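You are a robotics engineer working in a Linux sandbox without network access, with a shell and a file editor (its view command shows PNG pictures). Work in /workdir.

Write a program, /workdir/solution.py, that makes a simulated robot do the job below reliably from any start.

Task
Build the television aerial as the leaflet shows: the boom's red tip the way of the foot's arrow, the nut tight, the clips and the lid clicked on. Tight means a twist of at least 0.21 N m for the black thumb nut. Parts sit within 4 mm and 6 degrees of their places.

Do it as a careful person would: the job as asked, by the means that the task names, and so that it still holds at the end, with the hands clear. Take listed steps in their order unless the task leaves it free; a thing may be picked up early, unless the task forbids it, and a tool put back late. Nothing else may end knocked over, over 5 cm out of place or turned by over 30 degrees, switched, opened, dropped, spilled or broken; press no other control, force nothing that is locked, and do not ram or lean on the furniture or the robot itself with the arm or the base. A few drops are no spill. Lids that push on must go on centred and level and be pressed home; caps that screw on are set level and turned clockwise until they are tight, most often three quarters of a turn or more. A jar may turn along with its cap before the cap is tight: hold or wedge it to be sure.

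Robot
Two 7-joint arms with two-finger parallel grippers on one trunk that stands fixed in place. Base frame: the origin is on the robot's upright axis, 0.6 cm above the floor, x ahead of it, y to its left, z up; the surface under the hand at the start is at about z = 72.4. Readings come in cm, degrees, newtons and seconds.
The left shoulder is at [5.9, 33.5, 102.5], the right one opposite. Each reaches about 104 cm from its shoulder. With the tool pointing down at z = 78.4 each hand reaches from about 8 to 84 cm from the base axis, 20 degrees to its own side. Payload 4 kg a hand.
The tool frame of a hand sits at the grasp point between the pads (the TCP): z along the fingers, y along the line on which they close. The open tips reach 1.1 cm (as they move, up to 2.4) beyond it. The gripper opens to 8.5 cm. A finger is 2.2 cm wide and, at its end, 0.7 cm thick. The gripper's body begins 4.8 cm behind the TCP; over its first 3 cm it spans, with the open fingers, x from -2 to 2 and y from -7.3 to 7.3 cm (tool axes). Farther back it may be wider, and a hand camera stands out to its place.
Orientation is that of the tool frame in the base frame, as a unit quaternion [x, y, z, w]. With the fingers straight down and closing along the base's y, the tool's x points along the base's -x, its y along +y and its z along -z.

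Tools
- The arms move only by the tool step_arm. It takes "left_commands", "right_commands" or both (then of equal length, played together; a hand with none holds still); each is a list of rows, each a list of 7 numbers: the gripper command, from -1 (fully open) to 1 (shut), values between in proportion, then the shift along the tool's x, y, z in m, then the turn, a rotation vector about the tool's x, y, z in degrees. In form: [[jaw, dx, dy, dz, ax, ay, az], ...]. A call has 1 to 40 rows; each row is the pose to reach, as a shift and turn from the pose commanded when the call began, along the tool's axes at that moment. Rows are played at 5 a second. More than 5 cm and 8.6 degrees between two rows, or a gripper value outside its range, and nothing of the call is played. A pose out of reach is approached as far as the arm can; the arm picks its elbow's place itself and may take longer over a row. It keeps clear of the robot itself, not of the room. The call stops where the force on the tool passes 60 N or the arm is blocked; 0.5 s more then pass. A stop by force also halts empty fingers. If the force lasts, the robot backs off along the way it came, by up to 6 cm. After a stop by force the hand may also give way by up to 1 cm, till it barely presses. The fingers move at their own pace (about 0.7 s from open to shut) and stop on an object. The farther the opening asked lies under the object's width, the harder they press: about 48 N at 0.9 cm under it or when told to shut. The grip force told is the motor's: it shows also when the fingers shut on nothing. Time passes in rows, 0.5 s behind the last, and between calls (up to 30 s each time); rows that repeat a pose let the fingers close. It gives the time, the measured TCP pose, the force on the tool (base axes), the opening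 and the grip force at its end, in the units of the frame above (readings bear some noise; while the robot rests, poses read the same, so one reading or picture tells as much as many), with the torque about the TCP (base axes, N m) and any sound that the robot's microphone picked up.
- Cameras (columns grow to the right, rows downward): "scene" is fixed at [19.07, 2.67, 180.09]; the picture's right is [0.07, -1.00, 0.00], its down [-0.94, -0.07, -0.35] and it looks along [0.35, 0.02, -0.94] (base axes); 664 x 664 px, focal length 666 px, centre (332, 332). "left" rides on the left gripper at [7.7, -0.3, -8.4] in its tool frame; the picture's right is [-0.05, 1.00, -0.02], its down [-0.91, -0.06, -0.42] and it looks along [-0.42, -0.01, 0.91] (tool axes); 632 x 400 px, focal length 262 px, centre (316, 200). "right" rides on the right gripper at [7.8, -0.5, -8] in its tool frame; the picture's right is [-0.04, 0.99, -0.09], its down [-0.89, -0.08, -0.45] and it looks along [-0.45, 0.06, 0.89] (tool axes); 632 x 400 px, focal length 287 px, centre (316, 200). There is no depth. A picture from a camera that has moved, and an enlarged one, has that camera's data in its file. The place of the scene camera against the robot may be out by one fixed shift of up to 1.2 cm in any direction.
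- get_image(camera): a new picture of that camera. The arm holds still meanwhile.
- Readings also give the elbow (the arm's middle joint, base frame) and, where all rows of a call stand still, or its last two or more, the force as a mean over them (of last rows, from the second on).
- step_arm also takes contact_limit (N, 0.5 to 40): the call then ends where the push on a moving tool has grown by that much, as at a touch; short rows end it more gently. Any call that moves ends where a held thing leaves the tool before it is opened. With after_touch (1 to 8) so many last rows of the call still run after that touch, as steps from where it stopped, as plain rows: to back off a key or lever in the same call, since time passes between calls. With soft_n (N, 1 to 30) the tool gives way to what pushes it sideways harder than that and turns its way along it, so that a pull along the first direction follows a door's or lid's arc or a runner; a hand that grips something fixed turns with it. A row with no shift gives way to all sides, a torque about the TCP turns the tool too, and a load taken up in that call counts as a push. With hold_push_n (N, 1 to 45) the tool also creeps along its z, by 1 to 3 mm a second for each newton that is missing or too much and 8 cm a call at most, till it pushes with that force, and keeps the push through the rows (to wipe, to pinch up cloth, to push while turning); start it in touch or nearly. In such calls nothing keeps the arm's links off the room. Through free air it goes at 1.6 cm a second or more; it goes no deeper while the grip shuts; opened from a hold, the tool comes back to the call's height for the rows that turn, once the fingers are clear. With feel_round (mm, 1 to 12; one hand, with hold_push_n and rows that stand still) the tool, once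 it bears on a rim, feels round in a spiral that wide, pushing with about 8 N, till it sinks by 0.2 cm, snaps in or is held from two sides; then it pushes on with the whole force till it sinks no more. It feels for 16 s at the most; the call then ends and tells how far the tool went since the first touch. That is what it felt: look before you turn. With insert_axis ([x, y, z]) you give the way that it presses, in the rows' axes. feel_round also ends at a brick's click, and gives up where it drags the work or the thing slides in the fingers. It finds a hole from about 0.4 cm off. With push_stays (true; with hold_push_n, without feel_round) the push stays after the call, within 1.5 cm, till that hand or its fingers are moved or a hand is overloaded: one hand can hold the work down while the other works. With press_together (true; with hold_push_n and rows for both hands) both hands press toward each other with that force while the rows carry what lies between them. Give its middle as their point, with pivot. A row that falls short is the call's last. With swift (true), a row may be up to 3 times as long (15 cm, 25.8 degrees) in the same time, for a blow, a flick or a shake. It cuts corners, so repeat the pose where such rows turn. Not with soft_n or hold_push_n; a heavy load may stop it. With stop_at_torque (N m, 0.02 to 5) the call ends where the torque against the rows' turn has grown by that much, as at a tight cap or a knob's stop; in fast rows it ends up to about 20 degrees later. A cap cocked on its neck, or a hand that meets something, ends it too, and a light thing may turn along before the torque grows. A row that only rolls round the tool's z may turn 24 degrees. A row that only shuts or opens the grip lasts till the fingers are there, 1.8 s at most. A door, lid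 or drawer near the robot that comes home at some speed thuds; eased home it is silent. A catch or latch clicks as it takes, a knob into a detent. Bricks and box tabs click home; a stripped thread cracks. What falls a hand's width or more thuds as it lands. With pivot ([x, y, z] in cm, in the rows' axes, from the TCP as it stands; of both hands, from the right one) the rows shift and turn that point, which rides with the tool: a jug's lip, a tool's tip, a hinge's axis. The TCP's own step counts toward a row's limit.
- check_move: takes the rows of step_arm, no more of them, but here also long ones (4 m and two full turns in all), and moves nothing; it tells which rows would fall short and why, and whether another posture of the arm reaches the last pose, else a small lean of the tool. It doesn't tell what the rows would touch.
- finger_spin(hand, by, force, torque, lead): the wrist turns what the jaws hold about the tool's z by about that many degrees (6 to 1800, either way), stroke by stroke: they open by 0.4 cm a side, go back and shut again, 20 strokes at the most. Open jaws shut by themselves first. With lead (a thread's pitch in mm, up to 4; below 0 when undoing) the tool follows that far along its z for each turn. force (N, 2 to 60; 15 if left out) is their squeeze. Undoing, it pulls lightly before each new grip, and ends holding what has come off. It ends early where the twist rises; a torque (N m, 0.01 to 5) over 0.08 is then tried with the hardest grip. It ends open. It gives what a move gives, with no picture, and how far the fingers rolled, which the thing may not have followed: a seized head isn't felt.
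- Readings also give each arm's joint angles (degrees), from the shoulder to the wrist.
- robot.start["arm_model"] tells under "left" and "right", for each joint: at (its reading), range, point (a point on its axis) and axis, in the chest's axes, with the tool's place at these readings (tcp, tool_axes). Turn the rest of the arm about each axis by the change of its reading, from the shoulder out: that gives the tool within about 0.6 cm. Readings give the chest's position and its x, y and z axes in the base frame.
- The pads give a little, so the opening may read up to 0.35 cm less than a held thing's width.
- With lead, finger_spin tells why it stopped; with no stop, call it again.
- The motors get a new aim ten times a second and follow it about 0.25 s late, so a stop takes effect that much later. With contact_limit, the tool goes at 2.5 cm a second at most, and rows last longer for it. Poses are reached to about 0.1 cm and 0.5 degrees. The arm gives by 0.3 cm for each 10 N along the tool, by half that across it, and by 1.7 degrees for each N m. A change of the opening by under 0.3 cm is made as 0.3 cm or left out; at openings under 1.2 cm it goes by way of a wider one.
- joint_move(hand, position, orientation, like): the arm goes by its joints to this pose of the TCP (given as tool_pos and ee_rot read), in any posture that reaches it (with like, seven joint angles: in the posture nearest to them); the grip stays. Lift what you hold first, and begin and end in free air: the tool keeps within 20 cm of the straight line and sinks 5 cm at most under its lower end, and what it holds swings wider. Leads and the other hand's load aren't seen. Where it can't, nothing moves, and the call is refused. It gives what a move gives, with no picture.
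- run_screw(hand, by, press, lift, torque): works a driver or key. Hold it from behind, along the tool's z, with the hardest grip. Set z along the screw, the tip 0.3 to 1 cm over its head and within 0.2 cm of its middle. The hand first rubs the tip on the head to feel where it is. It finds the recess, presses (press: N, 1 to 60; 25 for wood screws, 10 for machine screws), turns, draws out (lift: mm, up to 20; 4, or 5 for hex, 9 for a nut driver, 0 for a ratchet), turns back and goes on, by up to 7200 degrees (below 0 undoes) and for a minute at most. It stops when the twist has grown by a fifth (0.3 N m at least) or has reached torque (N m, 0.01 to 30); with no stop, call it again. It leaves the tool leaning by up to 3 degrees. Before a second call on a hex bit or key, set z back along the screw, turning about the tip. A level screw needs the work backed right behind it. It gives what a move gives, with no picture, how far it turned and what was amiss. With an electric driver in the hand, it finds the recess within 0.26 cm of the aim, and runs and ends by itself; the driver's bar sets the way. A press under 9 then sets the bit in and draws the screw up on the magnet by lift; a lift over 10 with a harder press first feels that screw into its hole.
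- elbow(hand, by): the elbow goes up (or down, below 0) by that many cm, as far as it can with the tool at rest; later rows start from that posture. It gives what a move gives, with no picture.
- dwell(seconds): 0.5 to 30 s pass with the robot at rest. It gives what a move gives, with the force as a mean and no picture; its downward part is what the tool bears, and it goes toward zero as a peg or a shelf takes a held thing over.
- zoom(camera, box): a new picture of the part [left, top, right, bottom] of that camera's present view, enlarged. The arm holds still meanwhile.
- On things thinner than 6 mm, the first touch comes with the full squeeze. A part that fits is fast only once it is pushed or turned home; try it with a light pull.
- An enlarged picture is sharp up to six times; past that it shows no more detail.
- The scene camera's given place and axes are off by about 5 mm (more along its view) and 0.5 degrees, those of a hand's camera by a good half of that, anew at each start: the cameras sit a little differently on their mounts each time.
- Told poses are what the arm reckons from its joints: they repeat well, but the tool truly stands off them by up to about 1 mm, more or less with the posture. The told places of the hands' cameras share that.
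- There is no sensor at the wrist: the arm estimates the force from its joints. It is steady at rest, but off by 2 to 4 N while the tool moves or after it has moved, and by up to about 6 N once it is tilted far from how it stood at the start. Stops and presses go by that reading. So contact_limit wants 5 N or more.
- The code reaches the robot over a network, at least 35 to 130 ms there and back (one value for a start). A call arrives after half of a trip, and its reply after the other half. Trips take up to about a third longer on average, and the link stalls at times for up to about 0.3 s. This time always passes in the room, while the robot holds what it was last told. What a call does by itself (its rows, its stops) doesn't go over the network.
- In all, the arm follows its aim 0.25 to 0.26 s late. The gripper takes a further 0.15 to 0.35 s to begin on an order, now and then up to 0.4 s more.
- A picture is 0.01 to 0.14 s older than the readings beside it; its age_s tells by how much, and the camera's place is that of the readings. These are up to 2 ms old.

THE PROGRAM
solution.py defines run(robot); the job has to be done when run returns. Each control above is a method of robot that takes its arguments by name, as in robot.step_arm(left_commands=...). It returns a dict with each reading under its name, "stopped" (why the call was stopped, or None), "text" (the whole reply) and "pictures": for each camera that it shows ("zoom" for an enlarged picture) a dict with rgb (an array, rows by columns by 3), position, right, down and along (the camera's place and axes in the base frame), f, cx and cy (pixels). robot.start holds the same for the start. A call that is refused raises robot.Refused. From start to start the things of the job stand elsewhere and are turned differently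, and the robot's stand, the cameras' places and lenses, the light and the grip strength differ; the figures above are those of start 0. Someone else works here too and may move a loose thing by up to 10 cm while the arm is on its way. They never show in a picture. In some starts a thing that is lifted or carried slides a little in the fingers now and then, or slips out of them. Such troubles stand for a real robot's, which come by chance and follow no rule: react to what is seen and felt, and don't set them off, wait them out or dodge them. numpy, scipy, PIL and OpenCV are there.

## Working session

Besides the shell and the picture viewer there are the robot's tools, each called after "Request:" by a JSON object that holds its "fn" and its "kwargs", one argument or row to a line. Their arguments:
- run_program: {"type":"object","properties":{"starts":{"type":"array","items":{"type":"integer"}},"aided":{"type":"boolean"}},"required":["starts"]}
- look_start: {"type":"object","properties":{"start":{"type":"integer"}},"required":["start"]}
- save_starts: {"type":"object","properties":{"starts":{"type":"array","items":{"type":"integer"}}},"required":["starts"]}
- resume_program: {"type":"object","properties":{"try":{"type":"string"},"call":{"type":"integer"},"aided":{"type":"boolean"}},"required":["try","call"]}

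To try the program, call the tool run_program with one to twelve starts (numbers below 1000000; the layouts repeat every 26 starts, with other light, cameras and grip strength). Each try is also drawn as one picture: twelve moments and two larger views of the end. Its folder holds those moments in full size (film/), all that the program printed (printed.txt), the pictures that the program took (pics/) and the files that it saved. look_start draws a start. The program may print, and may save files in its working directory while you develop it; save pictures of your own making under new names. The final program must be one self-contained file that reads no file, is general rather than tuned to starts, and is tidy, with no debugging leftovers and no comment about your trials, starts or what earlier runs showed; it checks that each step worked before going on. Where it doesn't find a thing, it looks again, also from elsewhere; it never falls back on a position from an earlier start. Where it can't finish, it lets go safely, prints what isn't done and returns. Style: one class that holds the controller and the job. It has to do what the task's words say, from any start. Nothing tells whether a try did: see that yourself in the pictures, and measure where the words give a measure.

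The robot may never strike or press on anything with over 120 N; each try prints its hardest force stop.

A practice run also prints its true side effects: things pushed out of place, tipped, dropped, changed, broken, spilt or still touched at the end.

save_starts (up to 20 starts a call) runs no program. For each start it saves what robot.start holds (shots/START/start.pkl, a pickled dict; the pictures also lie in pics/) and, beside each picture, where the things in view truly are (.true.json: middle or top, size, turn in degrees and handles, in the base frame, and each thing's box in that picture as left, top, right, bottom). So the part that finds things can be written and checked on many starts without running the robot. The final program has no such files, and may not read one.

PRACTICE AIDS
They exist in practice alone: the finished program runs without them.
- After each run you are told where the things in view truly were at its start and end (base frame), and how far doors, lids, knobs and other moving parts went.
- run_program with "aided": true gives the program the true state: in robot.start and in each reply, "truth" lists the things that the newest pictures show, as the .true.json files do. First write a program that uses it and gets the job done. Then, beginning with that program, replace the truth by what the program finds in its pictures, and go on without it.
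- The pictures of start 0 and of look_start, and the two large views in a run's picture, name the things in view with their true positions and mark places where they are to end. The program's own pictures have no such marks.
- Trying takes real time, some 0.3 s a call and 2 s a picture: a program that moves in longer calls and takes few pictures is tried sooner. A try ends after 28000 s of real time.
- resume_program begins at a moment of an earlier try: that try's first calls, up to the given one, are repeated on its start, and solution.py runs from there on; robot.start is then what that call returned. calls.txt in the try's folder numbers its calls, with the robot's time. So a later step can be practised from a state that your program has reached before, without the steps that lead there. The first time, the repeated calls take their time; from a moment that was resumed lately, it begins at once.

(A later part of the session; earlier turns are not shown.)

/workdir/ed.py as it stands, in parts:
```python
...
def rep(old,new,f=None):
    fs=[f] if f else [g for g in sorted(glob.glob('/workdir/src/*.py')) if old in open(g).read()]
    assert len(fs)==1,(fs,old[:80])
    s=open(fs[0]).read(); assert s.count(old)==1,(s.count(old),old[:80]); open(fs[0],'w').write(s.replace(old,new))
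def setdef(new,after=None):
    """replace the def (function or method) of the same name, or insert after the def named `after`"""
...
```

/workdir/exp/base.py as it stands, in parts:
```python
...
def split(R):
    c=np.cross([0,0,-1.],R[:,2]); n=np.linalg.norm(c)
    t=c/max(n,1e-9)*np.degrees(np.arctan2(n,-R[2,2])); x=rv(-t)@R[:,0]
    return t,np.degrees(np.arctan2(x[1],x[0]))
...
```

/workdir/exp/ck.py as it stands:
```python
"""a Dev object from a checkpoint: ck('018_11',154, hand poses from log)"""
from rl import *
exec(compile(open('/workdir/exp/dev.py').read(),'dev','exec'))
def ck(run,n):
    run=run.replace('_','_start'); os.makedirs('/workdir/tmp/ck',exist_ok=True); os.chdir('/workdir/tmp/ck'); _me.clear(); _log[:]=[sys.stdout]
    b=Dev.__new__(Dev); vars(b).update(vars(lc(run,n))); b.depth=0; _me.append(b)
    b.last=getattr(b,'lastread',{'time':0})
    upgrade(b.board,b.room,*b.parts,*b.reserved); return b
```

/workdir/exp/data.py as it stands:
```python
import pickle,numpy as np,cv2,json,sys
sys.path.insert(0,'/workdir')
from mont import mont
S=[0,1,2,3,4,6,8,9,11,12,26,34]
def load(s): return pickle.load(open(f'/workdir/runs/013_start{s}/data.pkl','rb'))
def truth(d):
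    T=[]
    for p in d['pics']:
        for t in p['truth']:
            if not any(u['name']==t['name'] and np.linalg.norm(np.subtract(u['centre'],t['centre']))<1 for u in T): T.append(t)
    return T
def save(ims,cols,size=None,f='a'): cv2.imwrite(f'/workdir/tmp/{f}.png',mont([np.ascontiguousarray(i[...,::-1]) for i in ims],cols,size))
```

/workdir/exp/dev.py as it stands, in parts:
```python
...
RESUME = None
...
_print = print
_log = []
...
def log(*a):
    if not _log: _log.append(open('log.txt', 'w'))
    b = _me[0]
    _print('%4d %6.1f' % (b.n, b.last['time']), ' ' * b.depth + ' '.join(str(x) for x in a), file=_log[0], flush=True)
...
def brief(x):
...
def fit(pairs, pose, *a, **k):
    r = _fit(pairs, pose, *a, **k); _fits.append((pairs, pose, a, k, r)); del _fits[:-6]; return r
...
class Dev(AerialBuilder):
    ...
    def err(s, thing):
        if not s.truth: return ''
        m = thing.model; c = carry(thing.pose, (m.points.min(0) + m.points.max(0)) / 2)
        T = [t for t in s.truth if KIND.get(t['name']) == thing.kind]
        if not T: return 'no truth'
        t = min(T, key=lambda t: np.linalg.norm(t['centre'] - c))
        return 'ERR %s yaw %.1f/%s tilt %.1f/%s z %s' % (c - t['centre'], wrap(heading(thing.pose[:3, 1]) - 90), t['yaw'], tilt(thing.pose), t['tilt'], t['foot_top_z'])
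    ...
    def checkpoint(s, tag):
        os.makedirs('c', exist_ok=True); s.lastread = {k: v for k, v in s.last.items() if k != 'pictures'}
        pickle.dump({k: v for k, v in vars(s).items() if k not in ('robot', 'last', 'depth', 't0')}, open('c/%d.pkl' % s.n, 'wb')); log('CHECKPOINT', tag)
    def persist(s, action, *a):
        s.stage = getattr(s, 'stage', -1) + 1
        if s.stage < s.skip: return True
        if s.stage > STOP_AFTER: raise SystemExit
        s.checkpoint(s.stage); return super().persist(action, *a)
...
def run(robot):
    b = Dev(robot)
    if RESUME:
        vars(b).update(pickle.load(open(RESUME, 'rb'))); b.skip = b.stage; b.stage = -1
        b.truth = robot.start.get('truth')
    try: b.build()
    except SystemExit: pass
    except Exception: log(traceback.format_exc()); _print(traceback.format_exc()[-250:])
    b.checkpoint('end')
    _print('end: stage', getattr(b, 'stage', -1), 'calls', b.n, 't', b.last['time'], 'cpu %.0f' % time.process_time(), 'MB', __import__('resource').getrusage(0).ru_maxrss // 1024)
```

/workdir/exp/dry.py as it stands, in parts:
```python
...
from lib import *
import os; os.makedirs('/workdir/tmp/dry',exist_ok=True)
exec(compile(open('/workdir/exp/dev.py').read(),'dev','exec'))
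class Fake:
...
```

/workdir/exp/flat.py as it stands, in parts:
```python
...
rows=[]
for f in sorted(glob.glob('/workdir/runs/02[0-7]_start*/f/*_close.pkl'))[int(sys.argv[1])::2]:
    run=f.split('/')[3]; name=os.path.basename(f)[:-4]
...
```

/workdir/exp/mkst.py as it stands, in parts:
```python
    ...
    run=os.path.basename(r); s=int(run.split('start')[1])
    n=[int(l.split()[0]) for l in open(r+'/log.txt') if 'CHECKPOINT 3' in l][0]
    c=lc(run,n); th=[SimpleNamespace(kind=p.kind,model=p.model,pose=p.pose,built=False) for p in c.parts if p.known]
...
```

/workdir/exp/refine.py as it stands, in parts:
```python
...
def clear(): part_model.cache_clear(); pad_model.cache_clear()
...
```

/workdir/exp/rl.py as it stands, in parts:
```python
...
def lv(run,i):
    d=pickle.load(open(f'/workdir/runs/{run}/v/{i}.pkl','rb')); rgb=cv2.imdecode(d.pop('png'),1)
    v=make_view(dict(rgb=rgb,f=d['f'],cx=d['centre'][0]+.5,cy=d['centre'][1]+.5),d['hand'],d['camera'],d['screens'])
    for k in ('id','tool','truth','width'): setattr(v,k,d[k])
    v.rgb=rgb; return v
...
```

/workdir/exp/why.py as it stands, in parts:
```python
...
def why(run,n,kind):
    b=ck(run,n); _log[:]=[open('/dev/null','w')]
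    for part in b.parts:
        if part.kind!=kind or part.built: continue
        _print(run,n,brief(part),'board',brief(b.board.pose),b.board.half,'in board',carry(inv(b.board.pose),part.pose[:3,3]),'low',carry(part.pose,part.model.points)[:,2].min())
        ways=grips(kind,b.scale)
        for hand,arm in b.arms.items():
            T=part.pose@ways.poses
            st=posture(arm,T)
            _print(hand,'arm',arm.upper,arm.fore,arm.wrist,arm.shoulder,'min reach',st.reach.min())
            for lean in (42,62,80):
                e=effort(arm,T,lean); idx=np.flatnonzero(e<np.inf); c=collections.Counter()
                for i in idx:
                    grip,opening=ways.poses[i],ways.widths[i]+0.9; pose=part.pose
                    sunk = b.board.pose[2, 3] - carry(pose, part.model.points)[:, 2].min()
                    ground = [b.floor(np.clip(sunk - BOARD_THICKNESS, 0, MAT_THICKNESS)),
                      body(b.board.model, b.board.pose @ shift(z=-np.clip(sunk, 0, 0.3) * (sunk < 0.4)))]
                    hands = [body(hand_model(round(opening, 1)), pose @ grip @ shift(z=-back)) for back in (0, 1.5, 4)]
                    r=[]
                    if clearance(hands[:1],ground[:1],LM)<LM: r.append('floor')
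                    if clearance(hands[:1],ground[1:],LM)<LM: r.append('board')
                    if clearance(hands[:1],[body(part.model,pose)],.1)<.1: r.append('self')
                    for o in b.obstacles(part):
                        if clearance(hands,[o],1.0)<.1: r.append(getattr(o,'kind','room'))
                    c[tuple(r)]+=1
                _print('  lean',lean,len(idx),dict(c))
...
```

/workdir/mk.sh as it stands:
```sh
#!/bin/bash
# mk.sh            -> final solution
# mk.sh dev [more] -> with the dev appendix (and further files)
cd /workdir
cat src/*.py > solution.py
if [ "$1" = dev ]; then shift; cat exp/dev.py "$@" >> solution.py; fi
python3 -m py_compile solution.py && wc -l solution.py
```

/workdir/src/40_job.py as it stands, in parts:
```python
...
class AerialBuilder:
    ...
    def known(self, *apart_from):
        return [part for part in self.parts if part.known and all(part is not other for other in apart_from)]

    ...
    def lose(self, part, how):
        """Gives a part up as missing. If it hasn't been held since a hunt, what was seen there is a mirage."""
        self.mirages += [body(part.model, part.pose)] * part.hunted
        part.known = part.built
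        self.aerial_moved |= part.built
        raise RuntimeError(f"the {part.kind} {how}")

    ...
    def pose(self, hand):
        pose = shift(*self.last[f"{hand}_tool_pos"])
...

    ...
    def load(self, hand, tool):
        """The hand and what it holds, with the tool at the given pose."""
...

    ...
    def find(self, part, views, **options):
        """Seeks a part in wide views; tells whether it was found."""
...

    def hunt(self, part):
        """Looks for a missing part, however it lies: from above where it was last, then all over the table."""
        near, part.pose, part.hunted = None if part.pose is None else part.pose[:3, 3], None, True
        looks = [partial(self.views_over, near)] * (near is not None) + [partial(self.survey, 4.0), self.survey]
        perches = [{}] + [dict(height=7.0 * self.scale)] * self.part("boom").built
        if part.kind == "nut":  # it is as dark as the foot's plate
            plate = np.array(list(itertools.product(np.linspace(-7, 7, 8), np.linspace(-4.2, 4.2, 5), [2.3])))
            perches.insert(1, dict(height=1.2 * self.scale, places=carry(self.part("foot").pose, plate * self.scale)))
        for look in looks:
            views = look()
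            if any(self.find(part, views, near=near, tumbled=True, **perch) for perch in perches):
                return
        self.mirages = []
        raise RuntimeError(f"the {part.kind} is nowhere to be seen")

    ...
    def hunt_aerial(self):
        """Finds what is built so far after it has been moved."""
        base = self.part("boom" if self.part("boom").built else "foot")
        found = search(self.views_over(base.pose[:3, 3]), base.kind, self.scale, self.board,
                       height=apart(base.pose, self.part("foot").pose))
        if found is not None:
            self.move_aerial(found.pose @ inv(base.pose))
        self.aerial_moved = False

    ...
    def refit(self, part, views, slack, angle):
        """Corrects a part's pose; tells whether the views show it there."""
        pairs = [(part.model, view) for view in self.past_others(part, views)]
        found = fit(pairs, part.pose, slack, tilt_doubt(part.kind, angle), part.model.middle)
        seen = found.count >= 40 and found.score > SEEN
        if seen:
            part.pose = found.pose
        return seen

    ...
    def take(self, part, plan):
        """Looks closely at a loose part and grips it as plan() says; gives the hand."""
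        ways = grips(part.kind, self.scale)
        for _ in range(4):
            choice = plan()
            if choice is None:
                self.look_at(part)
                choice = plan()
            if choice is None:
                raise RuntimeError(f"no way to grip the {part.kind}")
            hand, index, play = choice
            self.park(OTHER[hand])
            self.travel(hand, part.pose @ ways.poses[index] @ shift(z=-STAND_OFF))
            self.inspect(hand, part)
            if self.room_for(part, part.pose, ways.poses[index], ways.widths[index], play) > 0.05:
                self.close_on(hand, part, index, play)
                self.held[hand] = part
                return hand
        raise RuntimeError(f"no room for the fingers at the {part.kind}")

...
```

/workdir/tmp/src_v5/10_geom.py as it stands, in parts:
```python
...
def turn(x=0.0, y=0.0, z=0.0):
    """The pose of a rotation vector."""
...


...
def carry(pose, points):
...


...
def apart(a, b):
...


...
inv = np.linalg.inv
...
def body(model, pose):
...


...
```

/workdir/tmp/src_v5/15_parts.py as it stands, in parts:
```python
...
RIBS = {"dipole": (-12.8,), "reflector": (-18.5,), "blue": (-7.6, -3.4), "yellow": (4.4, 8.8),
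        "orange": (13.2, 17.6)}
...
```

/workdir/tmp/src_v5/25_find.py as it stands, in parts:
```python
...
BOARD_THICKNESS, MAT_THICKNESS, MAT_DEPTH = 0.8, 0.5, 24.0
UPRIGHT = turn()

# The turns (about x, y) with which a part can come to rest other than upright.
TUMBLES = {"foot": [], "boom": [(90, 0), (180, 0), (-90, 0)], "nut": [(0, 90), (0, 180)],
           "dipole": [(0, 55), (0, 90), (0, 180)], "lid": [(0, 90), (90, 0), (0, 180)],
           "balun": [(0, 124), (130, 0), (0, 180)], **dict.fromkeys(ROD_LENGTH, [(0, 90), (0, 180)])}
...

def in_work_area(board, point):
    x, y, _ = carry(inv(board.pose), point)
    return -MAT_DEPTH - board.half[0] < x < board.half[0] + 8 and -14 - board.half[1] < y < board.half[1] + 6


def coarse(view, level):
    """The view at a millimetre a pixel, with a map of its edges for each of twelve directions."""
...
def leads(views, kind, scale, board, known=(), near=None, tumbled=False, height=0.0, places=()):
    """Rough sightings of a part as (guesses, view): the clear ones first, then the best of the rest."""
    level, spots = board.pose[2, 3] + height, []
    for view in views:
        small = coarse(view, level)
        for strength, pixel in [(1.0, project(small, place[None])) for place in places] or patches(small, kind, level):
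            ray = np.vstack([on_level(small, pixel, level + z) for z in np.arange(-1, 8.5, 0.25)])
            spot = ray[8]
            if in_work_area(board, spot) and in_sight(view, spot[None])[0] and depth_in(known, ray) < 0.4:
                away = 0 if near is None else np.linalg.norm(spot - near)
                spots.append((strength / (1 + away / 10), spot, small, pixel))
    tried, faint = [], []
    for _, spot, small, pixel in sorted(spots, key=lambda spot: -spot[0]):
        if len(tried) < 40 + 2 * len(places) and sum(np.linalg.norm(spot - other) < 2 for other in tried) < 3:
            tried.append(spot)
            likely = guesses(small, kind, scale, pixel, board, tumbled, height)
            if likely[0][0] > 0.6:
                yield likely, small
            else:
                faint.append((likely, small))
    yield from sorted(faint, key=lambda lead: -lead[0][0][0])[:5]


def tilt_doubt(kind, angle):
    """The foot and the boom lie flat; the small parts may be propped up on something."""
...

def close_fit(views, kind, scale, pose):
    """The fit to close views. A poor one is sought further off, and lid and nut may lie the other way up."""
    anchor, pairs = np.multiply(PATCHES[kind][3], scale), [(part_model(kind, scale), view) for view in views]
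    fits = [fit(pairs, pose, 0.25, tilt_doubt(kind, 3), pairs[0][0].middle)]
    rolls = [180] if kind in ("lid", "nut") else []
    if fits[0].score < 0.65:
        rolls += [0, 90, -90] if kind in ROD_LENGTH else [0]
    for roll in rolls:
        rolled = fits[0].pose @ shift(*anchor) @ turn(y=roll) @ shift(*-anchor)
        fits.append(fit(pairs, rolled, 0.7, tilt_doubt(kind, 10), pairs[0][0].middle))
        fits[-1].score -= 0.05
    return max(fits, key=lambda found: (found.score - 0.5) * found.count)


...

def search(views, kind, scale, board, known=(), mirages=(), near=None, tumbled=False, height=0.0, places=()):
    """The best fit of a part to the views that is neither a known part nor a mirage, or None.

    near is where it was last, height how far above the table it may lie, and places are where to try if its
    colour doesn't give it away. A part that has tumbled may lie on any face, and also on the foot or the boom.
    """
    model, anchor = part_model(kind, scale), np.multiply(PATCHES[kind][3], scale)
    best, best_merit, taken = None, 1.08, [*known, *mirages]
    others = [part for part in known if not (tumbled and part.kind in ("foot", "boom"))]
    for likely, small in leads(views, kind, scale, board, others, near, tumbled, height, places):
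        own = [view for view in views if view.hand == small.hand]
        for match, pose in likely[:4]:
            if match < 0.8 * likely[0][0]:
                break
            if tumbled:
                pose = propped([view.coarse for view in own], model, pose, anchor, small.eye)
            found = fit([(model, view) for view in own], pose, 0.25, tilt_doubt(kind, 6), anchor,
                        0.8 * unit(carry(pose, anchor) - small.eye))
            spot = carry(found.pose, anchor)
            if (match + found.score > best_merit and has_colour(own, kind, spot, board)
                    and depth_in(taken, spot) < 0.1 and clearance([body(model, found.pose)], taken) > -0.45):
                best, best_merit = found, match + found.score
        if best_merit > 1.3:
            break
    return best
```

```bash
cd /workdir && cat > tmp/e2.py <<'E'
import sys; sys.path.insert(0,'/workdir')
from ed import *
setdef('''
def in_work_area(board, point):
    """On the mat, on the board or near them, but short of the leaflet with its pictures of the parts."""
    (x, y, _), (depth, length) = carry(inv(board.pose), point), board.half
    return -MAT_DEPTH - depth < x < depth + (2.5 if abs(y) < 26 else 8) and -14 - length < y < length + 6
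''')
rep('''    fits = [fit(pairs, pose, 0.25, tilt_doubt(kind, 3), pairs[0][0].middle)]
''','''    swing, axes = ((1, 3, 1), pose[:3, :3]) if kind in RIBS else (tilt_doubt(kind, 3), np.eye(3))
    fits = [fit(pairs, pose, 0.25, swing, pairs[0][0].middle, axes=axes)]
''')
rep('''def search(views, kind, scale, board, known=(), mirages=(), near=None, tumbled=False, height=0.0, places=()):
    """The best fit of a part to the views that is neither a known part nor a mirage, or None.

    near is where it was last, height how far above the table it may lie, and places are where to try if its
    colour doesn't give it away. A part that has tumbled may lie on any face, and also on the foot or the boom.
''','''def search(views, kind, scale, board, known=(), mirages=(), near=None, tumbled=False, perches=(Perch(0.0),)):
    """The best fit of a part to the views that is neither a known part nor a mirage, or None.

    near is where it was last. A part that has tumbled may lie on any face, and also on the foot or the boom.
''')
rep('''    for likely, small in leads(views, kind, scale, board, others, near, tumbled, height, places):
''','''    sightings = [leads(views, kind, scale, board, others, near, tumbled, *perch) for perch in perches]
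    for likely, small in itertools.chain(*sightings):
''')
rep("        if best_merit > 1.3:\n","        if best_merit > (1.4 if tumbled else 1.3):\n")
rep('''UPRIGHT = turn()
''','''UPRIGHT = turn()

# How far above the table a part may lie, and the places to try there if its colour doesn't give it away.
Perch = namedtuple("Perch", "height places", defaults=[()])
''')
rep('''        perches = [{}] + [dict(height=7.0 * self.scale)] * self.part("boom").built
''','''        perches = [Perch(0.0)] + [Perch(7.0 * self.scale)] * self.part("boom").built
''')
rep('''dict(height=1.2 * self.scale, places=carry(self.part("foot").pose, plate * self.scale)))''','''Perch(1.2 * self.scale, carry(self.part("foot").pose, plate * self.scale)))''')
rep('''            views = look()
            if any(self.find(part, views, near=near, tumbled=True, **perch) for perch in perches):
''','''            if self.find(part, look(), near=near, tumbled=True, perches=perches):
''')
rep('''height=apart(base.pose, self.part("foot").pose))''','''perches=[Perch(apart(base.pose, self.part("foot").pose))])''')
rep('''        part.pose = found.pose
        for other in self.known(part):''','''        part.pose, part.hunted = found.pose, part.hunted and bool(found.score < 0.8)
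        for other in self.known(part):''')
rep('''            if choice is None:
                raise RuntimeError(f"no way''','''            if choice is None and part.hunted and self.setbacks > 3:
                self.lose(part, "isn't where it seemed")
            if choice is None:
                raise RuntimeError(f"no way''')
rep('''If it hasn't been held since a hunt, what was seen there is a mirage.''','''If a hunt's find hasn't been borne out since, it was a mirage.''')
rep('''        vars(b).update(pickle.load(open(RESUME, 'rb')));''','''        vars(b).update(min((pickle.load(open('/workdir/runs/%s/c/%s.pkl' % tuple(p.replace('_', '_start').split(':')), 'rb')) for p in RESUME.split()), key=lambda c: abs(c['lastread']['time'] - robot.start['time'])));''','/workdir/exp/dev.py')
E
python3 tmp/e2.py && sed -i 's/\bhunted\b/doubted/g' src/40_job.py && grep -n "doubted" src/*.py | cut -c1-140; grep -n "hunted\|height" exp/dry.py exp/edge.py exp/dev.py
cat >> exp/lib.py <<'E'
_up=upgrade
def upgrade(*things):
    _up(*things)
    for t in things:
        if hasattr(t,'hunted'): t.doubted=t.hunted
E
python3 - <<'E'
import sys; sys.path.insert(0,'/workdir')
from ed import *
rep("        b.truth = robot.start.get('truth')\n    try","        b.truth = robot.start.get('truth')\n        for p in b.parts: p.doubted = getattr(p, 'doubted', getattr(p, 'hunted', False))\n    try",'/workdir/exp/dev.py')
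E
cat > exp/rehunt.py <<'E'
"""repeat every logged hunt's first search with the present code"""
from ck import *
from ck import _print,_log
import re,glob
for d in sorted(glob.glob('/workdir/runs/'+sys.argv[1]))[int(sys.argv[2])::2]:
    run=os.path.basename(d); n=None; first=False
    for l in open(d+'/log.txt'):
        if 'CHECKPOINT' in l: n=int(l.split()[0])
        if '> hunt ' in l: first=True
        m=re.search(r'find (\w+) \[([\d, ]+)\] \S+ (.*?)( ERR (\[.*?\]))?( yaw| cpu| no truth)',l)
        if m and first:
            first=False; b=ck(run.replace('_start','_'),n); _log[:]=[open('/dev/null','w')]
            part=next((p for p in b.parts if p.kind==m[1] and not p.built and not p.known),None)
            if part is None: continue
            V=[lv(run,i.strip()) for i in m[2].split(',')]; b.truth=V[-1].truth
            b.views_over=lambda p:V; b.survey=lambda *a:[]; t=time.time()
            try: b.hunt(part); r=brief(part)+' '+b.err(part)[:28]
            except RuntimeError as e: r='NONE'
            old=re.findall(r'-?\d+\.\d\d',m[3])[:3]; same=part.known and len(old)==3 and np.linalg.norm(np.array(old,float)-part.pose[:3,3])<.6
            _print(run[1:3]+'_'+run[9:],n,m[1],'same' if same else f'OLD {m[3]} {m[5]} NEW {r}','%.0fs'%(time.time()-t),flush=True,end='; ' if same else '\n')
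E
./mk.sh dev; cd exp; export OMP_NUM_THREADS=1; (python3 rehunt.py '02[3-7]_start*' 0 > ../tmp/h0.txt 2>&1 & python3 rehunt.py '02[3-7]_start*' 1 > ../tmp/h1.txt 2>&1; wait); cat ../tmp/h0.txt ../tmp/h1.txt | sed -E 's/[0-9]+_[0-9]+ [0-9]+ [a-z]+ same //g'
```

```text
src/40_job.py:43:        self.mirages += [body(part.model, part.pose)] * part.doubted
src/40_job.py:263:                                      doubted=False, built=False, clicks=np.inf, presses=0)
src/40_job.py:282:        near, part.pose, part.doubted = None if part.pose is None else part.pose[:3, 3], None, True
src/40_job.py:348:        if found.count < 40 or found.score < (0.45 if part.doubted else SEEN):
src/40_job.py:350:        part.pose, part.doubted = found.pose, part.doubted and bool(found.score < 0.8)
src/40_job.py:417:        if self.width(hand) < 0.25 and part.doubted:
src/40_job.py:423:        part.grip, part.width, part.doubted = ways.poses[index] @ shift(off[0, 3], 0, off[2, 3]), width, False
src/40_job.py:433:            if choice is None and part.doubted and self.setbacks > 3:
exp/dry.py:44:    b.parts=[SimpleNamespace(**vars(t),known=True,hunted=False,clicks=np.inf,presses=0) for t in st['things']]
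exp/dev.py:102:        log('find', part.kind, [v.id for v in views], k.get('height'), *([brief(part), s.err(part)] if r else ['NONE']), 'cpu %.0f' % (time.process_time() - t)); return r
1924 solution.py
23_22 160 nut OLD array([ 59.7 , -14.84,  83.47]), 'tumbled': True, 'height': 0.0} nutT(54.57 -15.87 76.09 y-180 l0,-0)  None NEW nutT(54.57 -15.87 76.09 y-180 l0,-0)  1s
23_22 192 nut OLD array([ 54.58, -15.91,  75.96]), 'tumbled': True, 'height': 0.0} nutT(55.34 -20.93 76.11 y-180 l-1,1)  None NEW nutT(55.34 -20.93 76.11 y-180 l-1,1)  1s
23_22 369 lid OLD array([74.38, 24.8 , 87.9 ]), 'tumbled': True, 'height': 0.0} lidP(77.43 24.36 74.17 y133.0 t6.8)  None NEW lidP(77.43 24.36 74.17 y133.0 t6.8)  1s
23_22 640 orange OLD array([ 58.1 , -14.38,  77.66]), 'tumbled': True, 'height': 0.0} orangeT(55.13 -15.66 77.37 y-180 l3,-1)  None NEW orangeT(55.13 -15.66 77.38 y-180 l3,-1)  17s
23_43 211 reflector OLD array([46.07, -8.54, 84.5 ]), 'tumbled': True, 'height': 0.0} reflectorP(48.53 -6.49 73.37 y84.4 t6.2)  None NEW reflectorP(48.53 -6.50 73.38 y84.4 t6.2)  41s
23_43 280 lid OLD array([57.3 ,  6.43, 86.87]), 'tumbled': True, 'height': 0.0} lidP(59.05 8.66 73.22 y98.4 t3.0)  None NEW lidP(59.05 8.66 73.22 y98.4 t3.0)  1s
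24_45 298 lid OLD array([72.46, 38.81, 76.09]), 'tumbled': True, 'height': 0.0} lidP(72.58 38.89 72.63 y44.4 t3.6)  None NEW lidP(72.58 38.89 72.63 y44.4 t3.6)  1s
24_51 242 reflector OLD array([69.26, 46.56, 74.27]), 'tumbled': True, 'height': 0.0} reflectorP(64.95 39.77 74.13 y-61.9 t86.5)  None NEW reflectorP(64.95 39.77 74.13 y-61.9 t86.5)  2s
24_51 421 blue OLD array([58.19, -2.9 , 80.63]), 'tumbled': True, 'height': 0.0} blueP(65.03 7.27 74.36 y-106.5 t89.4)  None NEW blueP(65.03 7.27 74.36 y-106.5 t89.4)  1s
24_51 608 orange OLD array([60.43, -3.99, 86.06]), 'tumbled': True, 'height': 0.0} orangeP(63.85 -2.41 74.37 y47.5 t91.7)  None NEW orangeP(63.85 -2.41 74.37 y47.5 t91.7)  1s
24_67 191 nut OLD array([35.62,  2.91, 80.44]), 'tumbled': True, 'height': 0.0} nutP(42.67 4.33 73.72 y0.0 t3.5)  None NEW nutP(42.67 4.33 73.72 y0.0 t3.6)  1s
Traceback (most recent call last):
  File "/workdir/exp/rehunt.py", line 7, in <module>
    for l in open(d+'/log.txt'):
             ~~~~^^^^^^^^^^^^^^
FileNotFoundError: [Errno 2] No such file or directory: '/workdir/runs/025_start65/log.txt'
23_25 156 boom OLD array([33.23,  7.29, 74.86]), 'tumbled': True, 'height': 0.0} boomP(33.13 7.32 72.73 y88.2 t0.2)  None NEW boomP(33.13 7.32 72.73 y88.2 t0.2)  12s
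23_25 328 balun OLD array([53.3 ,  0.21, 83.59]), 'tumbled': True, 'height': 0.0} balunP(50.14 0.24 72.87 y96.6 t0.5)  None NEW balunP(50.14 0.24 72.87 y96.6 t0.5)  1s
23_40 303 lid OLD array([75.71,  8.36, 78.21]), 'tumbled': True, 'height': 0.0} lidP(75.89 8.18 74.31 y174.2 t1.5)  None NEW lidP(75.89 8.18 74.31 y174.2 t1.5)  1s
23_42 325 blue OLD array([ 58.39, -23.86,  78.67]), 'tumbled': True, 'height': 0.0} blueP(58.47 -23.78 74.65 y84.5 t1.6)  None NEW blueP(58.47 -23.78 74.65 y84.5 t1.6)  1s
23_42 395 blue OLD array([55.93, -4.88, 88.83]), 'tumbled': True, 'height': 0.0} blueP(56.37 1.77 75.47 y-90.0 t87.7)  None NEW blueP(56.37 1.77 75.47 y-90.0 t87.7)  1s
24_46 177 nut OLD array([43.93,  1.76, 81.92]), 'tumbled': True, 'height': 0.0} NONE None NEW nutP(40.27 -3.39 73.53 y-0.1 t4.6)  4s
24_49 308 lid OLD array([58.25,  8.69, 87.52]), 'tumbled': True, 'height': 0.0} lidP(57.58 10.34 74.57 y54.2 t1.6)  None NEW lidP(57.58 10.34 74.57 y54.2 t1.6)  1s
24_49 338 lid OLD array([52.41,  2.63, 87.89]), 'tumbled': True, 'height': 0.0} lidP(53.58 2.40 74.63 y48.2 t2.7)  None NEW lidP(53.59 2.40 74.62 y48.2 t2.8)  1s
24_65 171 nut OLD array([ 79.89, -23.05,  73.65]), 'tumbled': True, 'height': 0.0} nutP(67.55 -23.20 73.53 y0.0 t0.9)  None NEW nutP(67.55 -23.20 73.54 y0.0 t0.9)  1s
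24_65 224 dipole OLD array([71.09, 32.2 , 73.63]), 'tumbled': True, 'height': 0.0} dipoleP(56.66 31.49 73.64 y102.9 t1.2)  None NEW dipoleP(56.66 31.49 73.64 y102.9 t1.2)  54s
24_65 285 reflector OLD array([70.5 , 38.99, 73.58]), 'tumbled': True, 'height': 0.0} reflectorP(55.73 38.39 73.49 y84.5 t0.9)  None NEW reflectorP(55.73 38.39 73.49 y84.5 t0.9)  2s
24_65 347 balun OLD array([65.81, 25.05, 73.66]), 'tumbled': True, 'height': 0.0} balunP(51.40 24.21 73.48 y97.6 t0.4)  None NEW balunP(51.40 24.21 73.48 y97.6 t0.4)  1s
24_65 387 lid OLD array([75.62, 25.58, 73.48]), 'tumbled': True, 'height': 0.0} lidP(60.85 25.07 73.42 y10.1 t2.7)  None NEW lidP(60.85 25.07 73.43 y10.1 t2.7)  1s
24_65 450 blue OLD array([ 58.56, -26.32,  73.65]), 'tumbled': True, 'height': 0.0} blueP(46.59 -27.60 73.48 y111.6 t0.8)  None NEW blueP(46.59 -27.60 73.48 y111.6 t0.8)  2s
24_65 553 yellow OLD array([ 56.95, -33.17,  73.55]), 'tumbled': True, 'height': 0.0} yellowP(65.36 -33.62 72.42 y96.1 t14.2)  None NEW yellowP(45.29 -34.37 73.57 y125.3 t0.6)  1s
24_68 507 orange OLD array([ 77.41, -45.46,  74.9 ]), 'tumbled': True, 'height': 0.0} orangeP(80.76 -43.11 74.68 y-114.3 t92.4)  None NEW orangeP(80.76 -43.11 74.68 y-114.3 t92.4)  1s
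87s; 1s; 1s; 1s; 1s; 1s; 1s; 1s; 2s; 1s; 20s; 1s; 1s; 73s; 2s; Traceback (most recent call last):
  File "dev", line 116, in f
  File "/workdir/src/40_job.py", line 292, in hunt
    raise RuntimeError(f"the {part.kind} is nowhere to be seen")
RuntimeError: the reflector is nowhere to be seen

During handling of the above exception, another exception occurred:

Traceback (most recent call last):
  File "/workdir/exp/rehunt.py", line 17, in <module>
    try: b.hunt(part); r=brief(part)+' '+b.err(part)[:28]
         ~~~~~~^^^^^^
  File "dev", line 119, in f
  File "dev", line 105, in checkpoint
_pickle.PicklingError: Can't pickle <function <lambda> at 0x7fd5f3dfea20>: attribute lookup <lambda> on __main__ failed
```

```bash
cd /workdir && python3 - <<'E'
import sys; sys.path.insert(0,'/workdir')
from ed import *
rep("        if best_merit > (1.4 if tumbled else 1.3):\n",'''        if best_merit > (1.4 if kind in ("nut", "lid") else 1.3):  # plain shapes are more easily mistaken\n''')
rep("hunted=False","doubted=False",'/workdir/exp/dry.py')
rep("b.survey=lambda *a:[];","b.survey=lambda *a:[]; b.checkpoint=lambda *a:0;",'/workdir/exp/rehunt.py')
E
cd exp; export OMP_NUM_THREADS=1; (python3 rehunt.py '027_start*' 0 > ../tmp/h0.txt 2>&1 & python3 rehunt.py '027_start*' 1 > ../tmp/h1.txt 2>&1; wait); cat ../tmp/h0.txt ../tmp/h1.txt | sed -E 's/[0-9]+_[0-9]+ [0-9]+ [a-z]+ same //g'; cd ..; printf '\nRESUME = "027_27:207 027_36:249 027_32:320"\nSTOP_AFTER = 7\n' > tmp/res.py; ./mk.sh dev tmp/res.py
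```

```text
18s; 27_27 207 nut OLD nutP(81.84 -3.09 76.21 y171.9 t97.8) [ 6.42 33.06  0.39] NEW nutP(73.84 -35.95 75.63 y-7.7 t88.5) ERR [ 0.08 -0.06 -0.05] yaw  1s
6s; 2s; 1s; 12s; 1s; 14s; 2s; 2s; 1s; 1s; 1s; 1s; 6s; 27_33 240 nut OLD nutP(37.22 6.52 79.37 y-171.7 t81.5) [-3.    3.92  3.51] NEW nutP(36.47 -8.94 82.86 y3.5 t98.1) ERR [ -1.9  -11.37   6.73] y 8s
27_33 278 nut OLD NONE None NEW nutP(36.44 -23.22 75.31 y-0.0 t1.3) ERR [-0.14  0.17  0.24] yaw  6s
27_33 314 nut OLD NONE None NEW nutP(39.41 2.92 75.17 y0.0 t1.8) ERR [ 0.01 -0.01  0.1 ] yaw  4s
27_33 341 nut OLD NONE None NEW nutP(39.94 3.09 75.22 y0.1 t3.5) ERR [-0.    0.05  0.15] yaw  2s
1s; 1s; 1s; 1s; 1s; 27_36 249 nut OLD nutP(86.28 -11.18 74.12 y88.7 t87.4) [ 22.91 -32.96  -1.54] NEW nutP(62.89 23.57 75.53 y-57.1 t89.4) ERR [-0.    0.09 -0.16] yaw  2s
27_36 273 nut OLD nutP(83.25 -5.84 75.78 y0.5 t78.4) [ 20.76 -28.53   0.27] NEW nutP(62.68 23.68 75.36 y-57.8 t91.7) ERR [-0.23  0.2  -0.37] yaw  1s
27_36 316 nut OLD nutP(83.05 -6.75 76.80 y2.1 t77.6) [ 20.56 -29.44   1.3 ] NEW nutP(62.66 23.47 75.55 y-54.4 t91.9) ERR [-0.2   0.01 -0.18] yaw  1s
1s; 2s; 1s; 1s; 1s; 2s; 1s; 23s; 1s; 1s; 2s; 3s; 27_32 352 reflector OLD NONE None NEW NONE 44s
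2s; 1s; 27_35 423 lid OLD lidP(44.98 9.66 77.77 y-73.6 t81.9) [-7.94  9.44  3.58] NEW lidT(52.01 0.25 74.85 y-96 l0,1) ERR [-0.19 -0.04 -0.17] yaw  16s
1s; 1s; 1s; 1s; 1s; 1927 solution.py
```

```bash
cd /workdir/exp && cat > srch.py <<'E'
"""srch.py run:checkpoint:kind:views : fits of a hunt"""
from ck import *
from ck import _print,_log
import lib
L,F=lib.leads,lib.fit; cur=[]; out=[]
def leads2(*a,**k):
    for likely,small in L(*a,**k): cur[:]=[m for m,_ in likely]; yield likely,small
def fit2(pairs,pose,*a,**k):
    f=F(pairs,pose,*a,**k); m=cur.pop(0); out.append((m+f.score,m,f.score,f.count,brief(f.pose))); return f
lib.leads,lib.fit=leads2,fit2
for a in sys.argv[1:]:
    run,n,kind,ids=a.split(':'); b=ck(run,int(n)); V=[lv(run.replace('_','_start'),i) for i in ids.split(',')]; _log[:]=[open('/dev/null','w')]
    part=next(p for p in b.parts if p.kind==kind and not p.built and not p.known); out.clear()
    b.views_over=lambda p:V; b.survey=lambda *a:[]; b.checkpoint=lambda *a:0
    try: b.hunt(part); _print(a,brief(part))
    except RuntimeError: _print(a,'NONE')
    for o in sorted(out)[::-1][:9]: _print('  %.2f = %.2f + %.2f n%d %s'%o)
E
python3 srch.py 027_33:240:nut:249,255,261 027_33:278:nut:285,291,297 2>&1 | cut -c1-150; grep "find lid" ../runs/027_start35/log.txt | cut -c1-100
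```

```text
027_33:240:nut:249,255,261 nutP(36.47 -8.94 82.86 y3.5 t98.1)
  1.20 = 0.62 + 0.58 n223 P(37.58 2.24 79.59 y-173.5 t81.8)
  1.19 = 0.58 + 0.61 n222 P(37.44 3.85 79.59 y-177.0 t81.5)
  1.17 = 0.57 + 0.59 n226 P(37.62 1.77 79.59 y-176.9 t81.7)
  1.16 = 0.61 + 0.55 n225 P(37.46 2.00 79.64 y-173.2 t90.5)
  1.14 = 0.56 + 0.58 n220 P(36.47 -8.94 82.86 y3.5 t98.1)
  1.14 = 0.59 + 0.54 n223 P(37.33 3.54 79.56 y-177.3 t90.8)
  1.12 = 0.61 + 0.51 n212 P(37.49 2.36 79.27 y-177.6 t79.5)
  1.12 = 0.59 + 0.53 n221 P(37.39 4.49 79.51 y-173.4 t81.7)
  1.12 = 0.62 + 0.50 n207 P(35.15 1.62 79.99 y4.4 t100.2)
027_33:278:nut:285,291,297 nutP(36.44 -23.22 75.31 y-0.0 t1.3)
  1.43 = 0.58 + 0.85 n224 P(36.44 -23.22 75.31 y-0.0 t1.3)
  1.21 = 0.64 + 0.57 n192 T(31.93 -25.21 80.77 y179 l76,1)
  1.16 = 0.61 + 0.55 n247 P(32.38 -23.40 80.22 y13.5 t84.8)
  1.15 = 0.59 + 0.56 n220 T(31.34 -14.63 81.82 y-156 l72,10)
  1.15 = 0.61 + 0.54 n193 P(32.06 -26.48 79.21 y5.0 t94.1)
  1.14 = 0.57 + 0.56 n229 P(34.27 -21.78 79.76 y-173.7 t84.7)
  1.13 = 0.58 + 0.54 n225 T(30.90 -13.03 80.91 y165 l76,2)
  1.12 = 0.51 + 0.61 n196 P(34.37 -25.17 80.23 y168.7 t77.8)
  1.12 = 0.58 + 0.54 n224 P(34.00 -23.29 79.50 y-178.5 t81.9)
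 101   68.6   find lid [46, 52, 58, 64, 70, 77, 83, 89, 95, 101] None lidP(70.65 15.76 73.60 y73.5 t
 444  899.6    find lid [432, 438, 444] None lidP(44.98 9.66 77.77 y-73.6 t81.9) ERR [-7.94  9.44  3
 487  961.2    find lid [475, 481, 487] None lidT(52.17 0.11 73.96 y-95 l2,-5) ERR [ 0.1  -0.15 -0.3
```

```bash
cd /workdir && python3 - <<'E'
import sys; sys.path.insert(0,'/workdir')
from ed import *
rep("-lead[0][0][0])[:5]","-lead[0][0][0])[:5 + len(places)]")
E
cd exp; cat > merit.py <<'E'
"""merits of all hunts: accepted, and the best false one"""
from ck import *
from ck import _print,_log
import re,glob,lib
L,F=lib.leads,lib.fit; cur=[]; out=[]
def leads2(*a,**k):
    for likely,small in L(*a,**k): cur[:]=[m for m,_ in likely]; yield likely,small
def fit2(pairs,pose,*a,**k):
    f=F(pairs,pose,*a,**k); m=cur.pop(0); out.append((m,f)); return f
lib.leads,lib.fit=leads2,fit2
def run1(b,part):
    out.clear()
    try: b.hunt(part)
    except RuntimeError: return '-'
    return '%.2f+%.2f'%next((m,f.score) for m,f in out if f.pose is part.pose)
for d in sorted(glob.glob('/workdir/runs/'+sys.argv[1]+'/log.txt'))[int(sys.argv[2])::2]:
    run=d.split('/')[3]; n=None; first=False
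    for l in open(d):
        if 'CHECKPOINT' in l: n=int(l.split()[0])
        if '> hunt ' in l: first=True
        m=re.search(r'find (\w+) \[([\d, ]+)\]',l)
        if m and first:
            first=False
            if m[1] not in sys.argv[3:]: continue
            b=ck(run.replace('_start','_'),n); _log[:]=[open('/dev/null','w')]
            part=next((p for p in b.parts if p.kind==m[1] and not p.built and not p.known),None)
            if part is None: continue
            V=[lv(run,i.strip()) for i in m[2].split(',')]; b.mirages=[]
            b.views_over=lambda p:V; b.survey=lambda *a:[]; b.checkpoint=lambda *a:0
            r=run1(b,part); r2=''
            if part.known: b.mirages=[body(part.model,part.pose)]; part.known=False; r2=run1(b,part)
            _print(m[1],run[1:3]+'_'+run[9:]+':%d'%n,r,'/',r2,flush=True)
E
export OMP_NUM_THREADS=1; (python3 merit.py '02[3-7]_start*' 0 nut lid balun > ../tmp/h0.txt 2>&1 & python3 merit.py '02[3-7]_start*' 1 nut lid balun > ../tmp/h1.txt 2>&1; wait); cat ../tmp/h0.txt ../tmp/h1.txt | sort | paste - - -
```

```text
balun 23_25:328 0.67+0.84 / 0.67+0.84	balun 24_65:347 0.66+0.80 / 0.66+0.80	balun 26_65:309 0.67+0.88 / 0.67+0.88
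balun 27_31:371 0.70+0.82 / 0.70+0.82	balun 27_35:364 0.65+0.92 / 0.65+0.92	lid 23_22:369 0.66+0.83 / 0.75+0.73
lid 23_40:303 0.66+0.86 / 0.65+0.62	lid 23_43:280 0.65+0.89 / 0.65+0.65	lid 24_45:298 0.67+0.88 / 0.55+0.71
lid 24_49:308 0.62+0.84 / 0.58+0.75	lid 24_49:338 0.63+0.82 / 0.71+0.63	lid 24_65:387 0.67+0.83 / 0.41+0.77
lid 26_47:340 0.67+0.80 / 0.61+0.67	lid 27_28:398 0.68+0.88 / 0.51+0.78	lid 27_29:349 0.69+0.74 / 0.67+0.58
lid 27_30:460 0.69+0.85 / 0.56+0.75	lid 27_31:419 0.65+0.89 / 0.56+0.79	lid 27_35:423 0.59+0.76 / 0.59+0.74
lid 27_35:468 0.80+0.81 / 0.71+0.68	nut 23_22:160 0.65+0.81 / 0.54+0.66	nut 23_22:192 0.69+0.84 / -
nut 24_46:177 0.61+0.81 / 0.56+0.67	nut 24_65:171 0.68+0.86 / 0.51+0.71	nut 24_67:191 0.69+0.87 / 0.60+0.55
nut 27_27:207 0.60+0.87 / 0.63+0.69	nut 27_30:222 0.78+0.92 / 0.59+0.62	nut 27_32:170 0.71+0.89 / 0.53+0.64
nut 27_33:240 0.59+0.85 / 0.56+0.58	nut 27_33:278 0.58+0.85 / 0.61+0.67	nut 27_33:314 0.60+0.80 / 0.61+0.59
nut 27_33:341 0.61+0.81 / 0.56+0.64	nut 27_36:219 0.66+0.82 / 0.56+0.65	nut 27_36:249 0.58+0.86 / 0.59+0.72
nut 27_36:273 0.70+0.93 / 0.57+0.71	nut 27_36:316 0.71+0.94 / 0.59+0.72	
```

```bash
cd /workdir && python3 - <<'E'
import sys; sys.path.insert(0,'/workdir')
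from ed import *
rep('''        if best_merit > (1.4 if kind in ("nut", "lid") else 1.3):  # plain shapes are more easily mistaken\n''','''        if best_merit > (1.4 if kind in PLAIN else 1.3):\n''')
rep('''UPRIGHT = turn()
''','''UPRIGHT = turn()
PLAIN = ("nut", "lid")  # other things are easily mistaken for these
''')
rep('''    rolls = [180] if kind in ("lid", "nut") else []''','''    rolls = [180] if kind in PLAIN else []''')
rep('''def search(views, kind, scale, board, known=(), mirages=(), near=None, tumbled=False, perches=(Perch(0.0),)):''',
'''def search(views, kind, scale, board, known=(), mirages=(), near=None, tumbled=False, perches=(Perch(0),), wary=False):''')
rep("    best, best_merit, taken = None, 1.08, [*known, *mirages]","    best, best_merit, taken = None, 1.34 if wary and kind in PLAIN else 1.08, [*known, *mirages]")
rep("near=near, tumbled=True, perches=perches):","near=near, tumbled=True, perches=perches, wary=look is not looks[-1]):")
rep("[Perch(0.0)] +","[Perch(0)] +")
E
cd exp; python3 srch.py 027_33:240:nut:249,255,261 2>&1 | head -3; OMP_NUM_THREADS=1 python3 dry.py 104; cd ..; ./mk.sh dev tmp/res.py; awk 'length>120{print FILENAME": "FNR}' src/*.py
```

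```text
027_33:240:nut:249,255,261 nutP(39.28 2.63 75.15 y-0.1 t3.9)
  1.44 = 0.59 + 0.85 n190 P(39.28 2.63 75.15 y-0.1 t3.9)
  1.20 = 0.62 + 0.58 n223 P(37.58 2.24 79.59 y-173.5 t81.8)
the aerial is built
104 stage 15 calls 354 t 974 cpu 29 lim 0
1928 solution.py
```

```bash
cd /workdir && sed -i 's/if s.stage > STOP_AFTER: raise/if s.stage > (s.skip if STOP_AFTER is None else STOP_AFTER): raise/' exp/dev.py && printf '\nRESUME = "027_27:207 027_36:249 027_32:320"\nSTOP_AFTER = None\n' > tmp/res.py; ./mk.sh dev tmp/res.py; grep -h -B7 "BALUN PRESSED" runs/027_start*/log.txt | sed -E 's/ +/ /g; s/ J \[.*E \[[^]]*\]//' | grep "step_\|BALUN" | cut -c1-150 | head -14
```

```text
1928 solution.py
 405 853.4 . step_ r 1 T(42.20 -10.79 86.42 y-7 l-0,0) F [-0.2, 0.6, 0.4] Tz -0.11 w 0.0 g 47.7 
 406 855.5 . step_ r 10 {'contact_limit': 6.0} T(42.18 -10.69 85.70 y-7 l0,0) F [0.0, 1.1, 1.0] Tz -0.07 w 0.0 g 48.1 STOP row 7 (right hand): touch 
 407 857.2 . step_ r 5 T(42.20 -10.68 85.69 y-7 l0,0) F [-1.7, -0.2, 9.1] Tz -0.05 w 0.0 g 55.5 
 408 858.6 . step_ r 4 T(42.20 -10.68 85.68 y-7 l0,0) F [-3.1, -1.2, 15.5] Tz -0.04 w 0.0 g 56.2 
 409 859.4 . step_ r 1 T(42.20 -10.68 85.68 y-7 l0,0) F [-3.6, -1.6, 17.7] Tz -0.05 w 0.0 g 55.5 
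 409 859.4 BALUN PRESSED 2
```

Request:
{"fn": "resume_program", "kwargs": {
  "try": "027_start27",
  "call": 207,
  "aided": true
}}

```text
start 27: the program ran to its end; ended at 1379 s after 182 calls; force stops 0; side effects: none; picture: runs/028_start27/film.png
truly, at the start (base frame, cm): aerial foot middle [62.2, -13.0, 78.2], turned -89.0 degrees; aerial boom middle [50.3, -5.4, 75.3], turned 88.0 degrees; green balun board middle [56.5, 11.7, 75.1], turned -159.0 degrees; black thumb nut middle [75.2, -39.7, 75.2], turned -68.0 degrees; long reflector rod middle [61.1, 30.6, 75.8], turned 79.0 degrees; folded dipole loop middle [61.0, 24.0, 75.9], turned 77.0 degrees; grey dipole lid middle [60.6, 18.1, 75.0], turned 158.0 degrees; blue director rod middle [52.3, -39.8, 75.1], turned -176.0 degrees; blue director rod middle [47.1, -44.6, 75.1], turned -19.0 degrees; yellow director rod middle [71.3, -48.4, 74.5], turned -100.0 degrees; yellow director rod middle [60.5, -44.4, 75.1], turned -63.0 degrees; orange director rod middle [52.9, -29.4, 75.8], turned 84.0 degrees; orange director rod middle [70.8, -28.9, 75.1], turned 87.0 degrees; green work board middle [61.8, -5.5, 74.0], turned -92.0 degrees; aerial leaflet middle [88.3, -7.0, 86.3], turned -92.0 degrees; red valve middle [60.4, 42.6, 77.7], turned -112.0 degrees
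truly, at the end (base frame, cm): aerial foot middle [34.3, 3.2, 77.4], turned 88.0 degrees; aerial boom middle [34.3, 3.5, 79.7], turned 88.0 degrees; green balun board middle [56.5, 11.7, 75.1], turned -159.0 degrees; black thumb nut middle [66.2, -21.2, 75.7], turned -137.0 degrees; long reflector rod middle [61.2, 30.6, 75.8], turned 79.0 degrees; folded dipole loop middle [61.1, 24.0, 75.9], turned 77.0 degrees; grey dipole lid middle [60.6, 18.1, 75.0], turned 158.0 degrees; blue director rod middle [52.3, -39.8, 75.1], turned -177.0 degrees; blue director rod middle [47.2, -44.6, 75.1], turned -19.0 degrees; yellow director rod middle [71.3, -48.4, 74.5], turned -99.0 degrees; yellow director rod middle [60.5, -44.4, 75.1], turned -63.0 degrees; orange director rod middle [52.9, -29.4, 75.8], turned 84.0 degrees; orange director rod middle [70.8, -28.9, 75.1], turned 88.0 degrees; red valve middle [60.4, 42.6, 77.7], turned -112.0 degrees; black metal valve middle [60.6, 48.6, 77.5], turned -52.0 degrees; tall glass valve middle [66.5, 42.4, 79.4], turned -122.0 degrees
[241] no way to grip nut; [257] no way to grip nut; [273] no way to grip nut; [289] no way to grip nut; [306] no way to grip nut; [323] no way to grip nut; [339] no way to grip nut; [355] no way to grip nut; [371] no way to grip nut; [387] no way to grip nut; [387] not done: nut, dipole, reflector, balun, lid, blue, blue, yellow, yellow, orange, orange; end: stage 5 calls 389 t 1379.2 cpu 1225 MB 262
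```

Request:
{"fn": "resume_program", "kwargs": {
  "try": "027_start36",
  "call": 249,
  "aided": true
}}

```text
start 36: the program ran to its end; ended at 646 s after 64 calls; force stops 0; side effects: none; picture: runs/029_start36/film.png
truly, at the start (base frame, cm): aerial foot middle [69.9, 8.7, 78.4], turned -40.0 degrees; aerial boom middle [52.8, 6.1, 75.2], turned 93.0 degrees; green balun board middle [58.2, 29.7, 75.1], turned -2.0 degrees; black thumb nut middle [59.4, 21.7, 75.2], turned -161.0 degrees; long reflector rod middle [63.6, 45.9, 75.1], turned 75.0 degrees; folded dipole loop middle [62.6, 39.3, 76.0], turned -91.0 degrees; grey dipole lid middle [69.0, 31.5, 75.0], turned -145.0 degrees; blue director rod middle [57.2, -16.6, 75.8], turned 94.0 degrees; blue director rod middle [78.7, -29.5, 75.1], turned -110.0 degrees; yellow director rod middle [74.9, -15.9, 75.1], turned -159.0 degrees; yellow director rod middle [42.5, -15.2, 74.3], turned -111.0 degrees; orange director rod middle [56.1, -21.7, 75.8], turned 88.0 degrees; orange director rod middle [62.5, -34.0, 74.9], turned -88.0 degrees; green work board middle [63.5, 6.8, 73.9], turned -87.0 degrees; red valve middle [58.2, 54.8, 77.6], turned -107.0 degrees; tall glass valve middle [64.2, 55.0, 79.2], turned -117.0 degrees
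truly, at the end (base frame, cm): aerial foot middle [36.8, 3.5, 77.7], turned 93.0 degrees; aerial boom middle [36.8, 3.8, 80.2], turned 93.0 degrees; green balun board middle [58.2, 29.7, 75.1], turned -2.0 degrees; black thumb nut middle [36.8, 3.5, 81.7], turned -23.0 degrees; long reflector rod middle [63.6, 45.9, 75.1], turned 95.0 degrees; folded dipole loop middle [62.6, 39.3, 76.0], turned -91.0 degrees; grey dipole lid middle [69.0, 31.5, 75.0], turned -145.0 degrees; blue director rod middle [57.2, -16.5, 75.8], turned 89.0 degrees; blue director rod middle [78.7, -29.4, 75.1], turned -112.0 degrees; yellow director rod middle [74.9, -15.9, 75.1], turned -160.0 degrees; yellow director rod middle [67.5, -24.6, 75.1], turned -73.0 degrees; orange director rod middle [56.2, -21.7, 75.8], turned 88.0 degrees; orange director rod middle [62.6, -34.1, 74.9], turned -87.0 degrees; green work board middle [63.5, 6.8, 73.9], turned -87.0 degrees; red valve middle [58.2, 54.8, 77.6], turned -107.0 degrees; tall glass valve middle [64.2, 55.0, 79.2], turned -117.0 degrees
end: stage 6 calls 313 t 645.5 cpu 6 MB 267
```

Request:
{"fn": "resume_program", "kwargs": {
  "try": "027_start32",
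  "call": 320,
  "aided": true
}}

```text
start 32: the program ran to its end; ended at 678 s after 68 calls; force stops 0; side effects: none; picture: runs/030_start32/film.png
truly, at the start (base frame, cm): aerial foot middle [70.0, 14.4, 78.8], turned 76.0 degrees; aerial boom middle [59.5, 5.5, 75.6], turned 89.0 degrees; green balun board middle [62.6, 28.7, 75.4], turned 65.0 degrees; black thumb nut middle [66.5, -34.6, 74.8], turned -151.0 degrees; long reflector rod middle [70.2, 48.1, 74.7], turned -100.0 degrees; folded dipole loop middle [70.9, 35.9, 76.3], turned 100.0 degrees; grey dipole lid middle [73.2, 29.9, 75.3], turned 92.0 degrees; blue director rod middle [57.4, -27.4, 76.2], turned -84.0 degrees; blue director rod middle [78.9, -20.4, 75.4], turned 52.0 degrees; yellow director rod middle [79.3, -30.9, 75.4], turned -44.0 degrees; yellow director rod middle [60.3, -21.8, 76.2], turned -70.0 degrees; orange director rod middle [62.0, -17.3, 76.2], turned 105.0 degrees; orange director rod middle [63.9, -7.1, 75.4], turned 3.0 degrees; green work board middle [69.4, 5.7, 74.2], turned -93.0 degrees
truly, at the end (base frame, cm): aerial foot middle [41.6, 3.0, 78.0], turned 88.0 degrees; aerial boom middle [41.7, 3.3, 80.5], turned 88.0 degrees; green balun board middle [62.7, 28.7, 75.4], turned 65.0 degrees; black thumb nut middle [41.6, 3.0, 82.0], turned -161.0 degrees; long reflector rod middle [40.9, -16.1, 81.6], turned 87.0 degrees; folded dipole loop middle [41.1, -10.2, 81.7], turned 88.0 degrees; grey dipole lid middle [73.3, 29.9, 75.3], turned 92.0 degrees; blue director rod middle [57.4, -27.0, 76.2], turned -109.0 degrees; blue director rod middle [79.0, -20.4, 75.4], turned 51.0 degrees; yellow director rod middle [79.4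, -30.9, 75.4], turned -45.0 degrees; yellow director rod middle [60.4, -21.8, 76.2], turned -70.0 degrees; orange director rod middle [62.1, -17.3, 76.2], turned 105.0 degrees; orange director rod middle [64.0, -7.1, 75.4], turned 3.0 degrees; green work board middle [69.4, 5.7, 74.2], turned -93.0 degrees
end: stage 8 calls 388 t 677.8 cpu 11 MB 259
```

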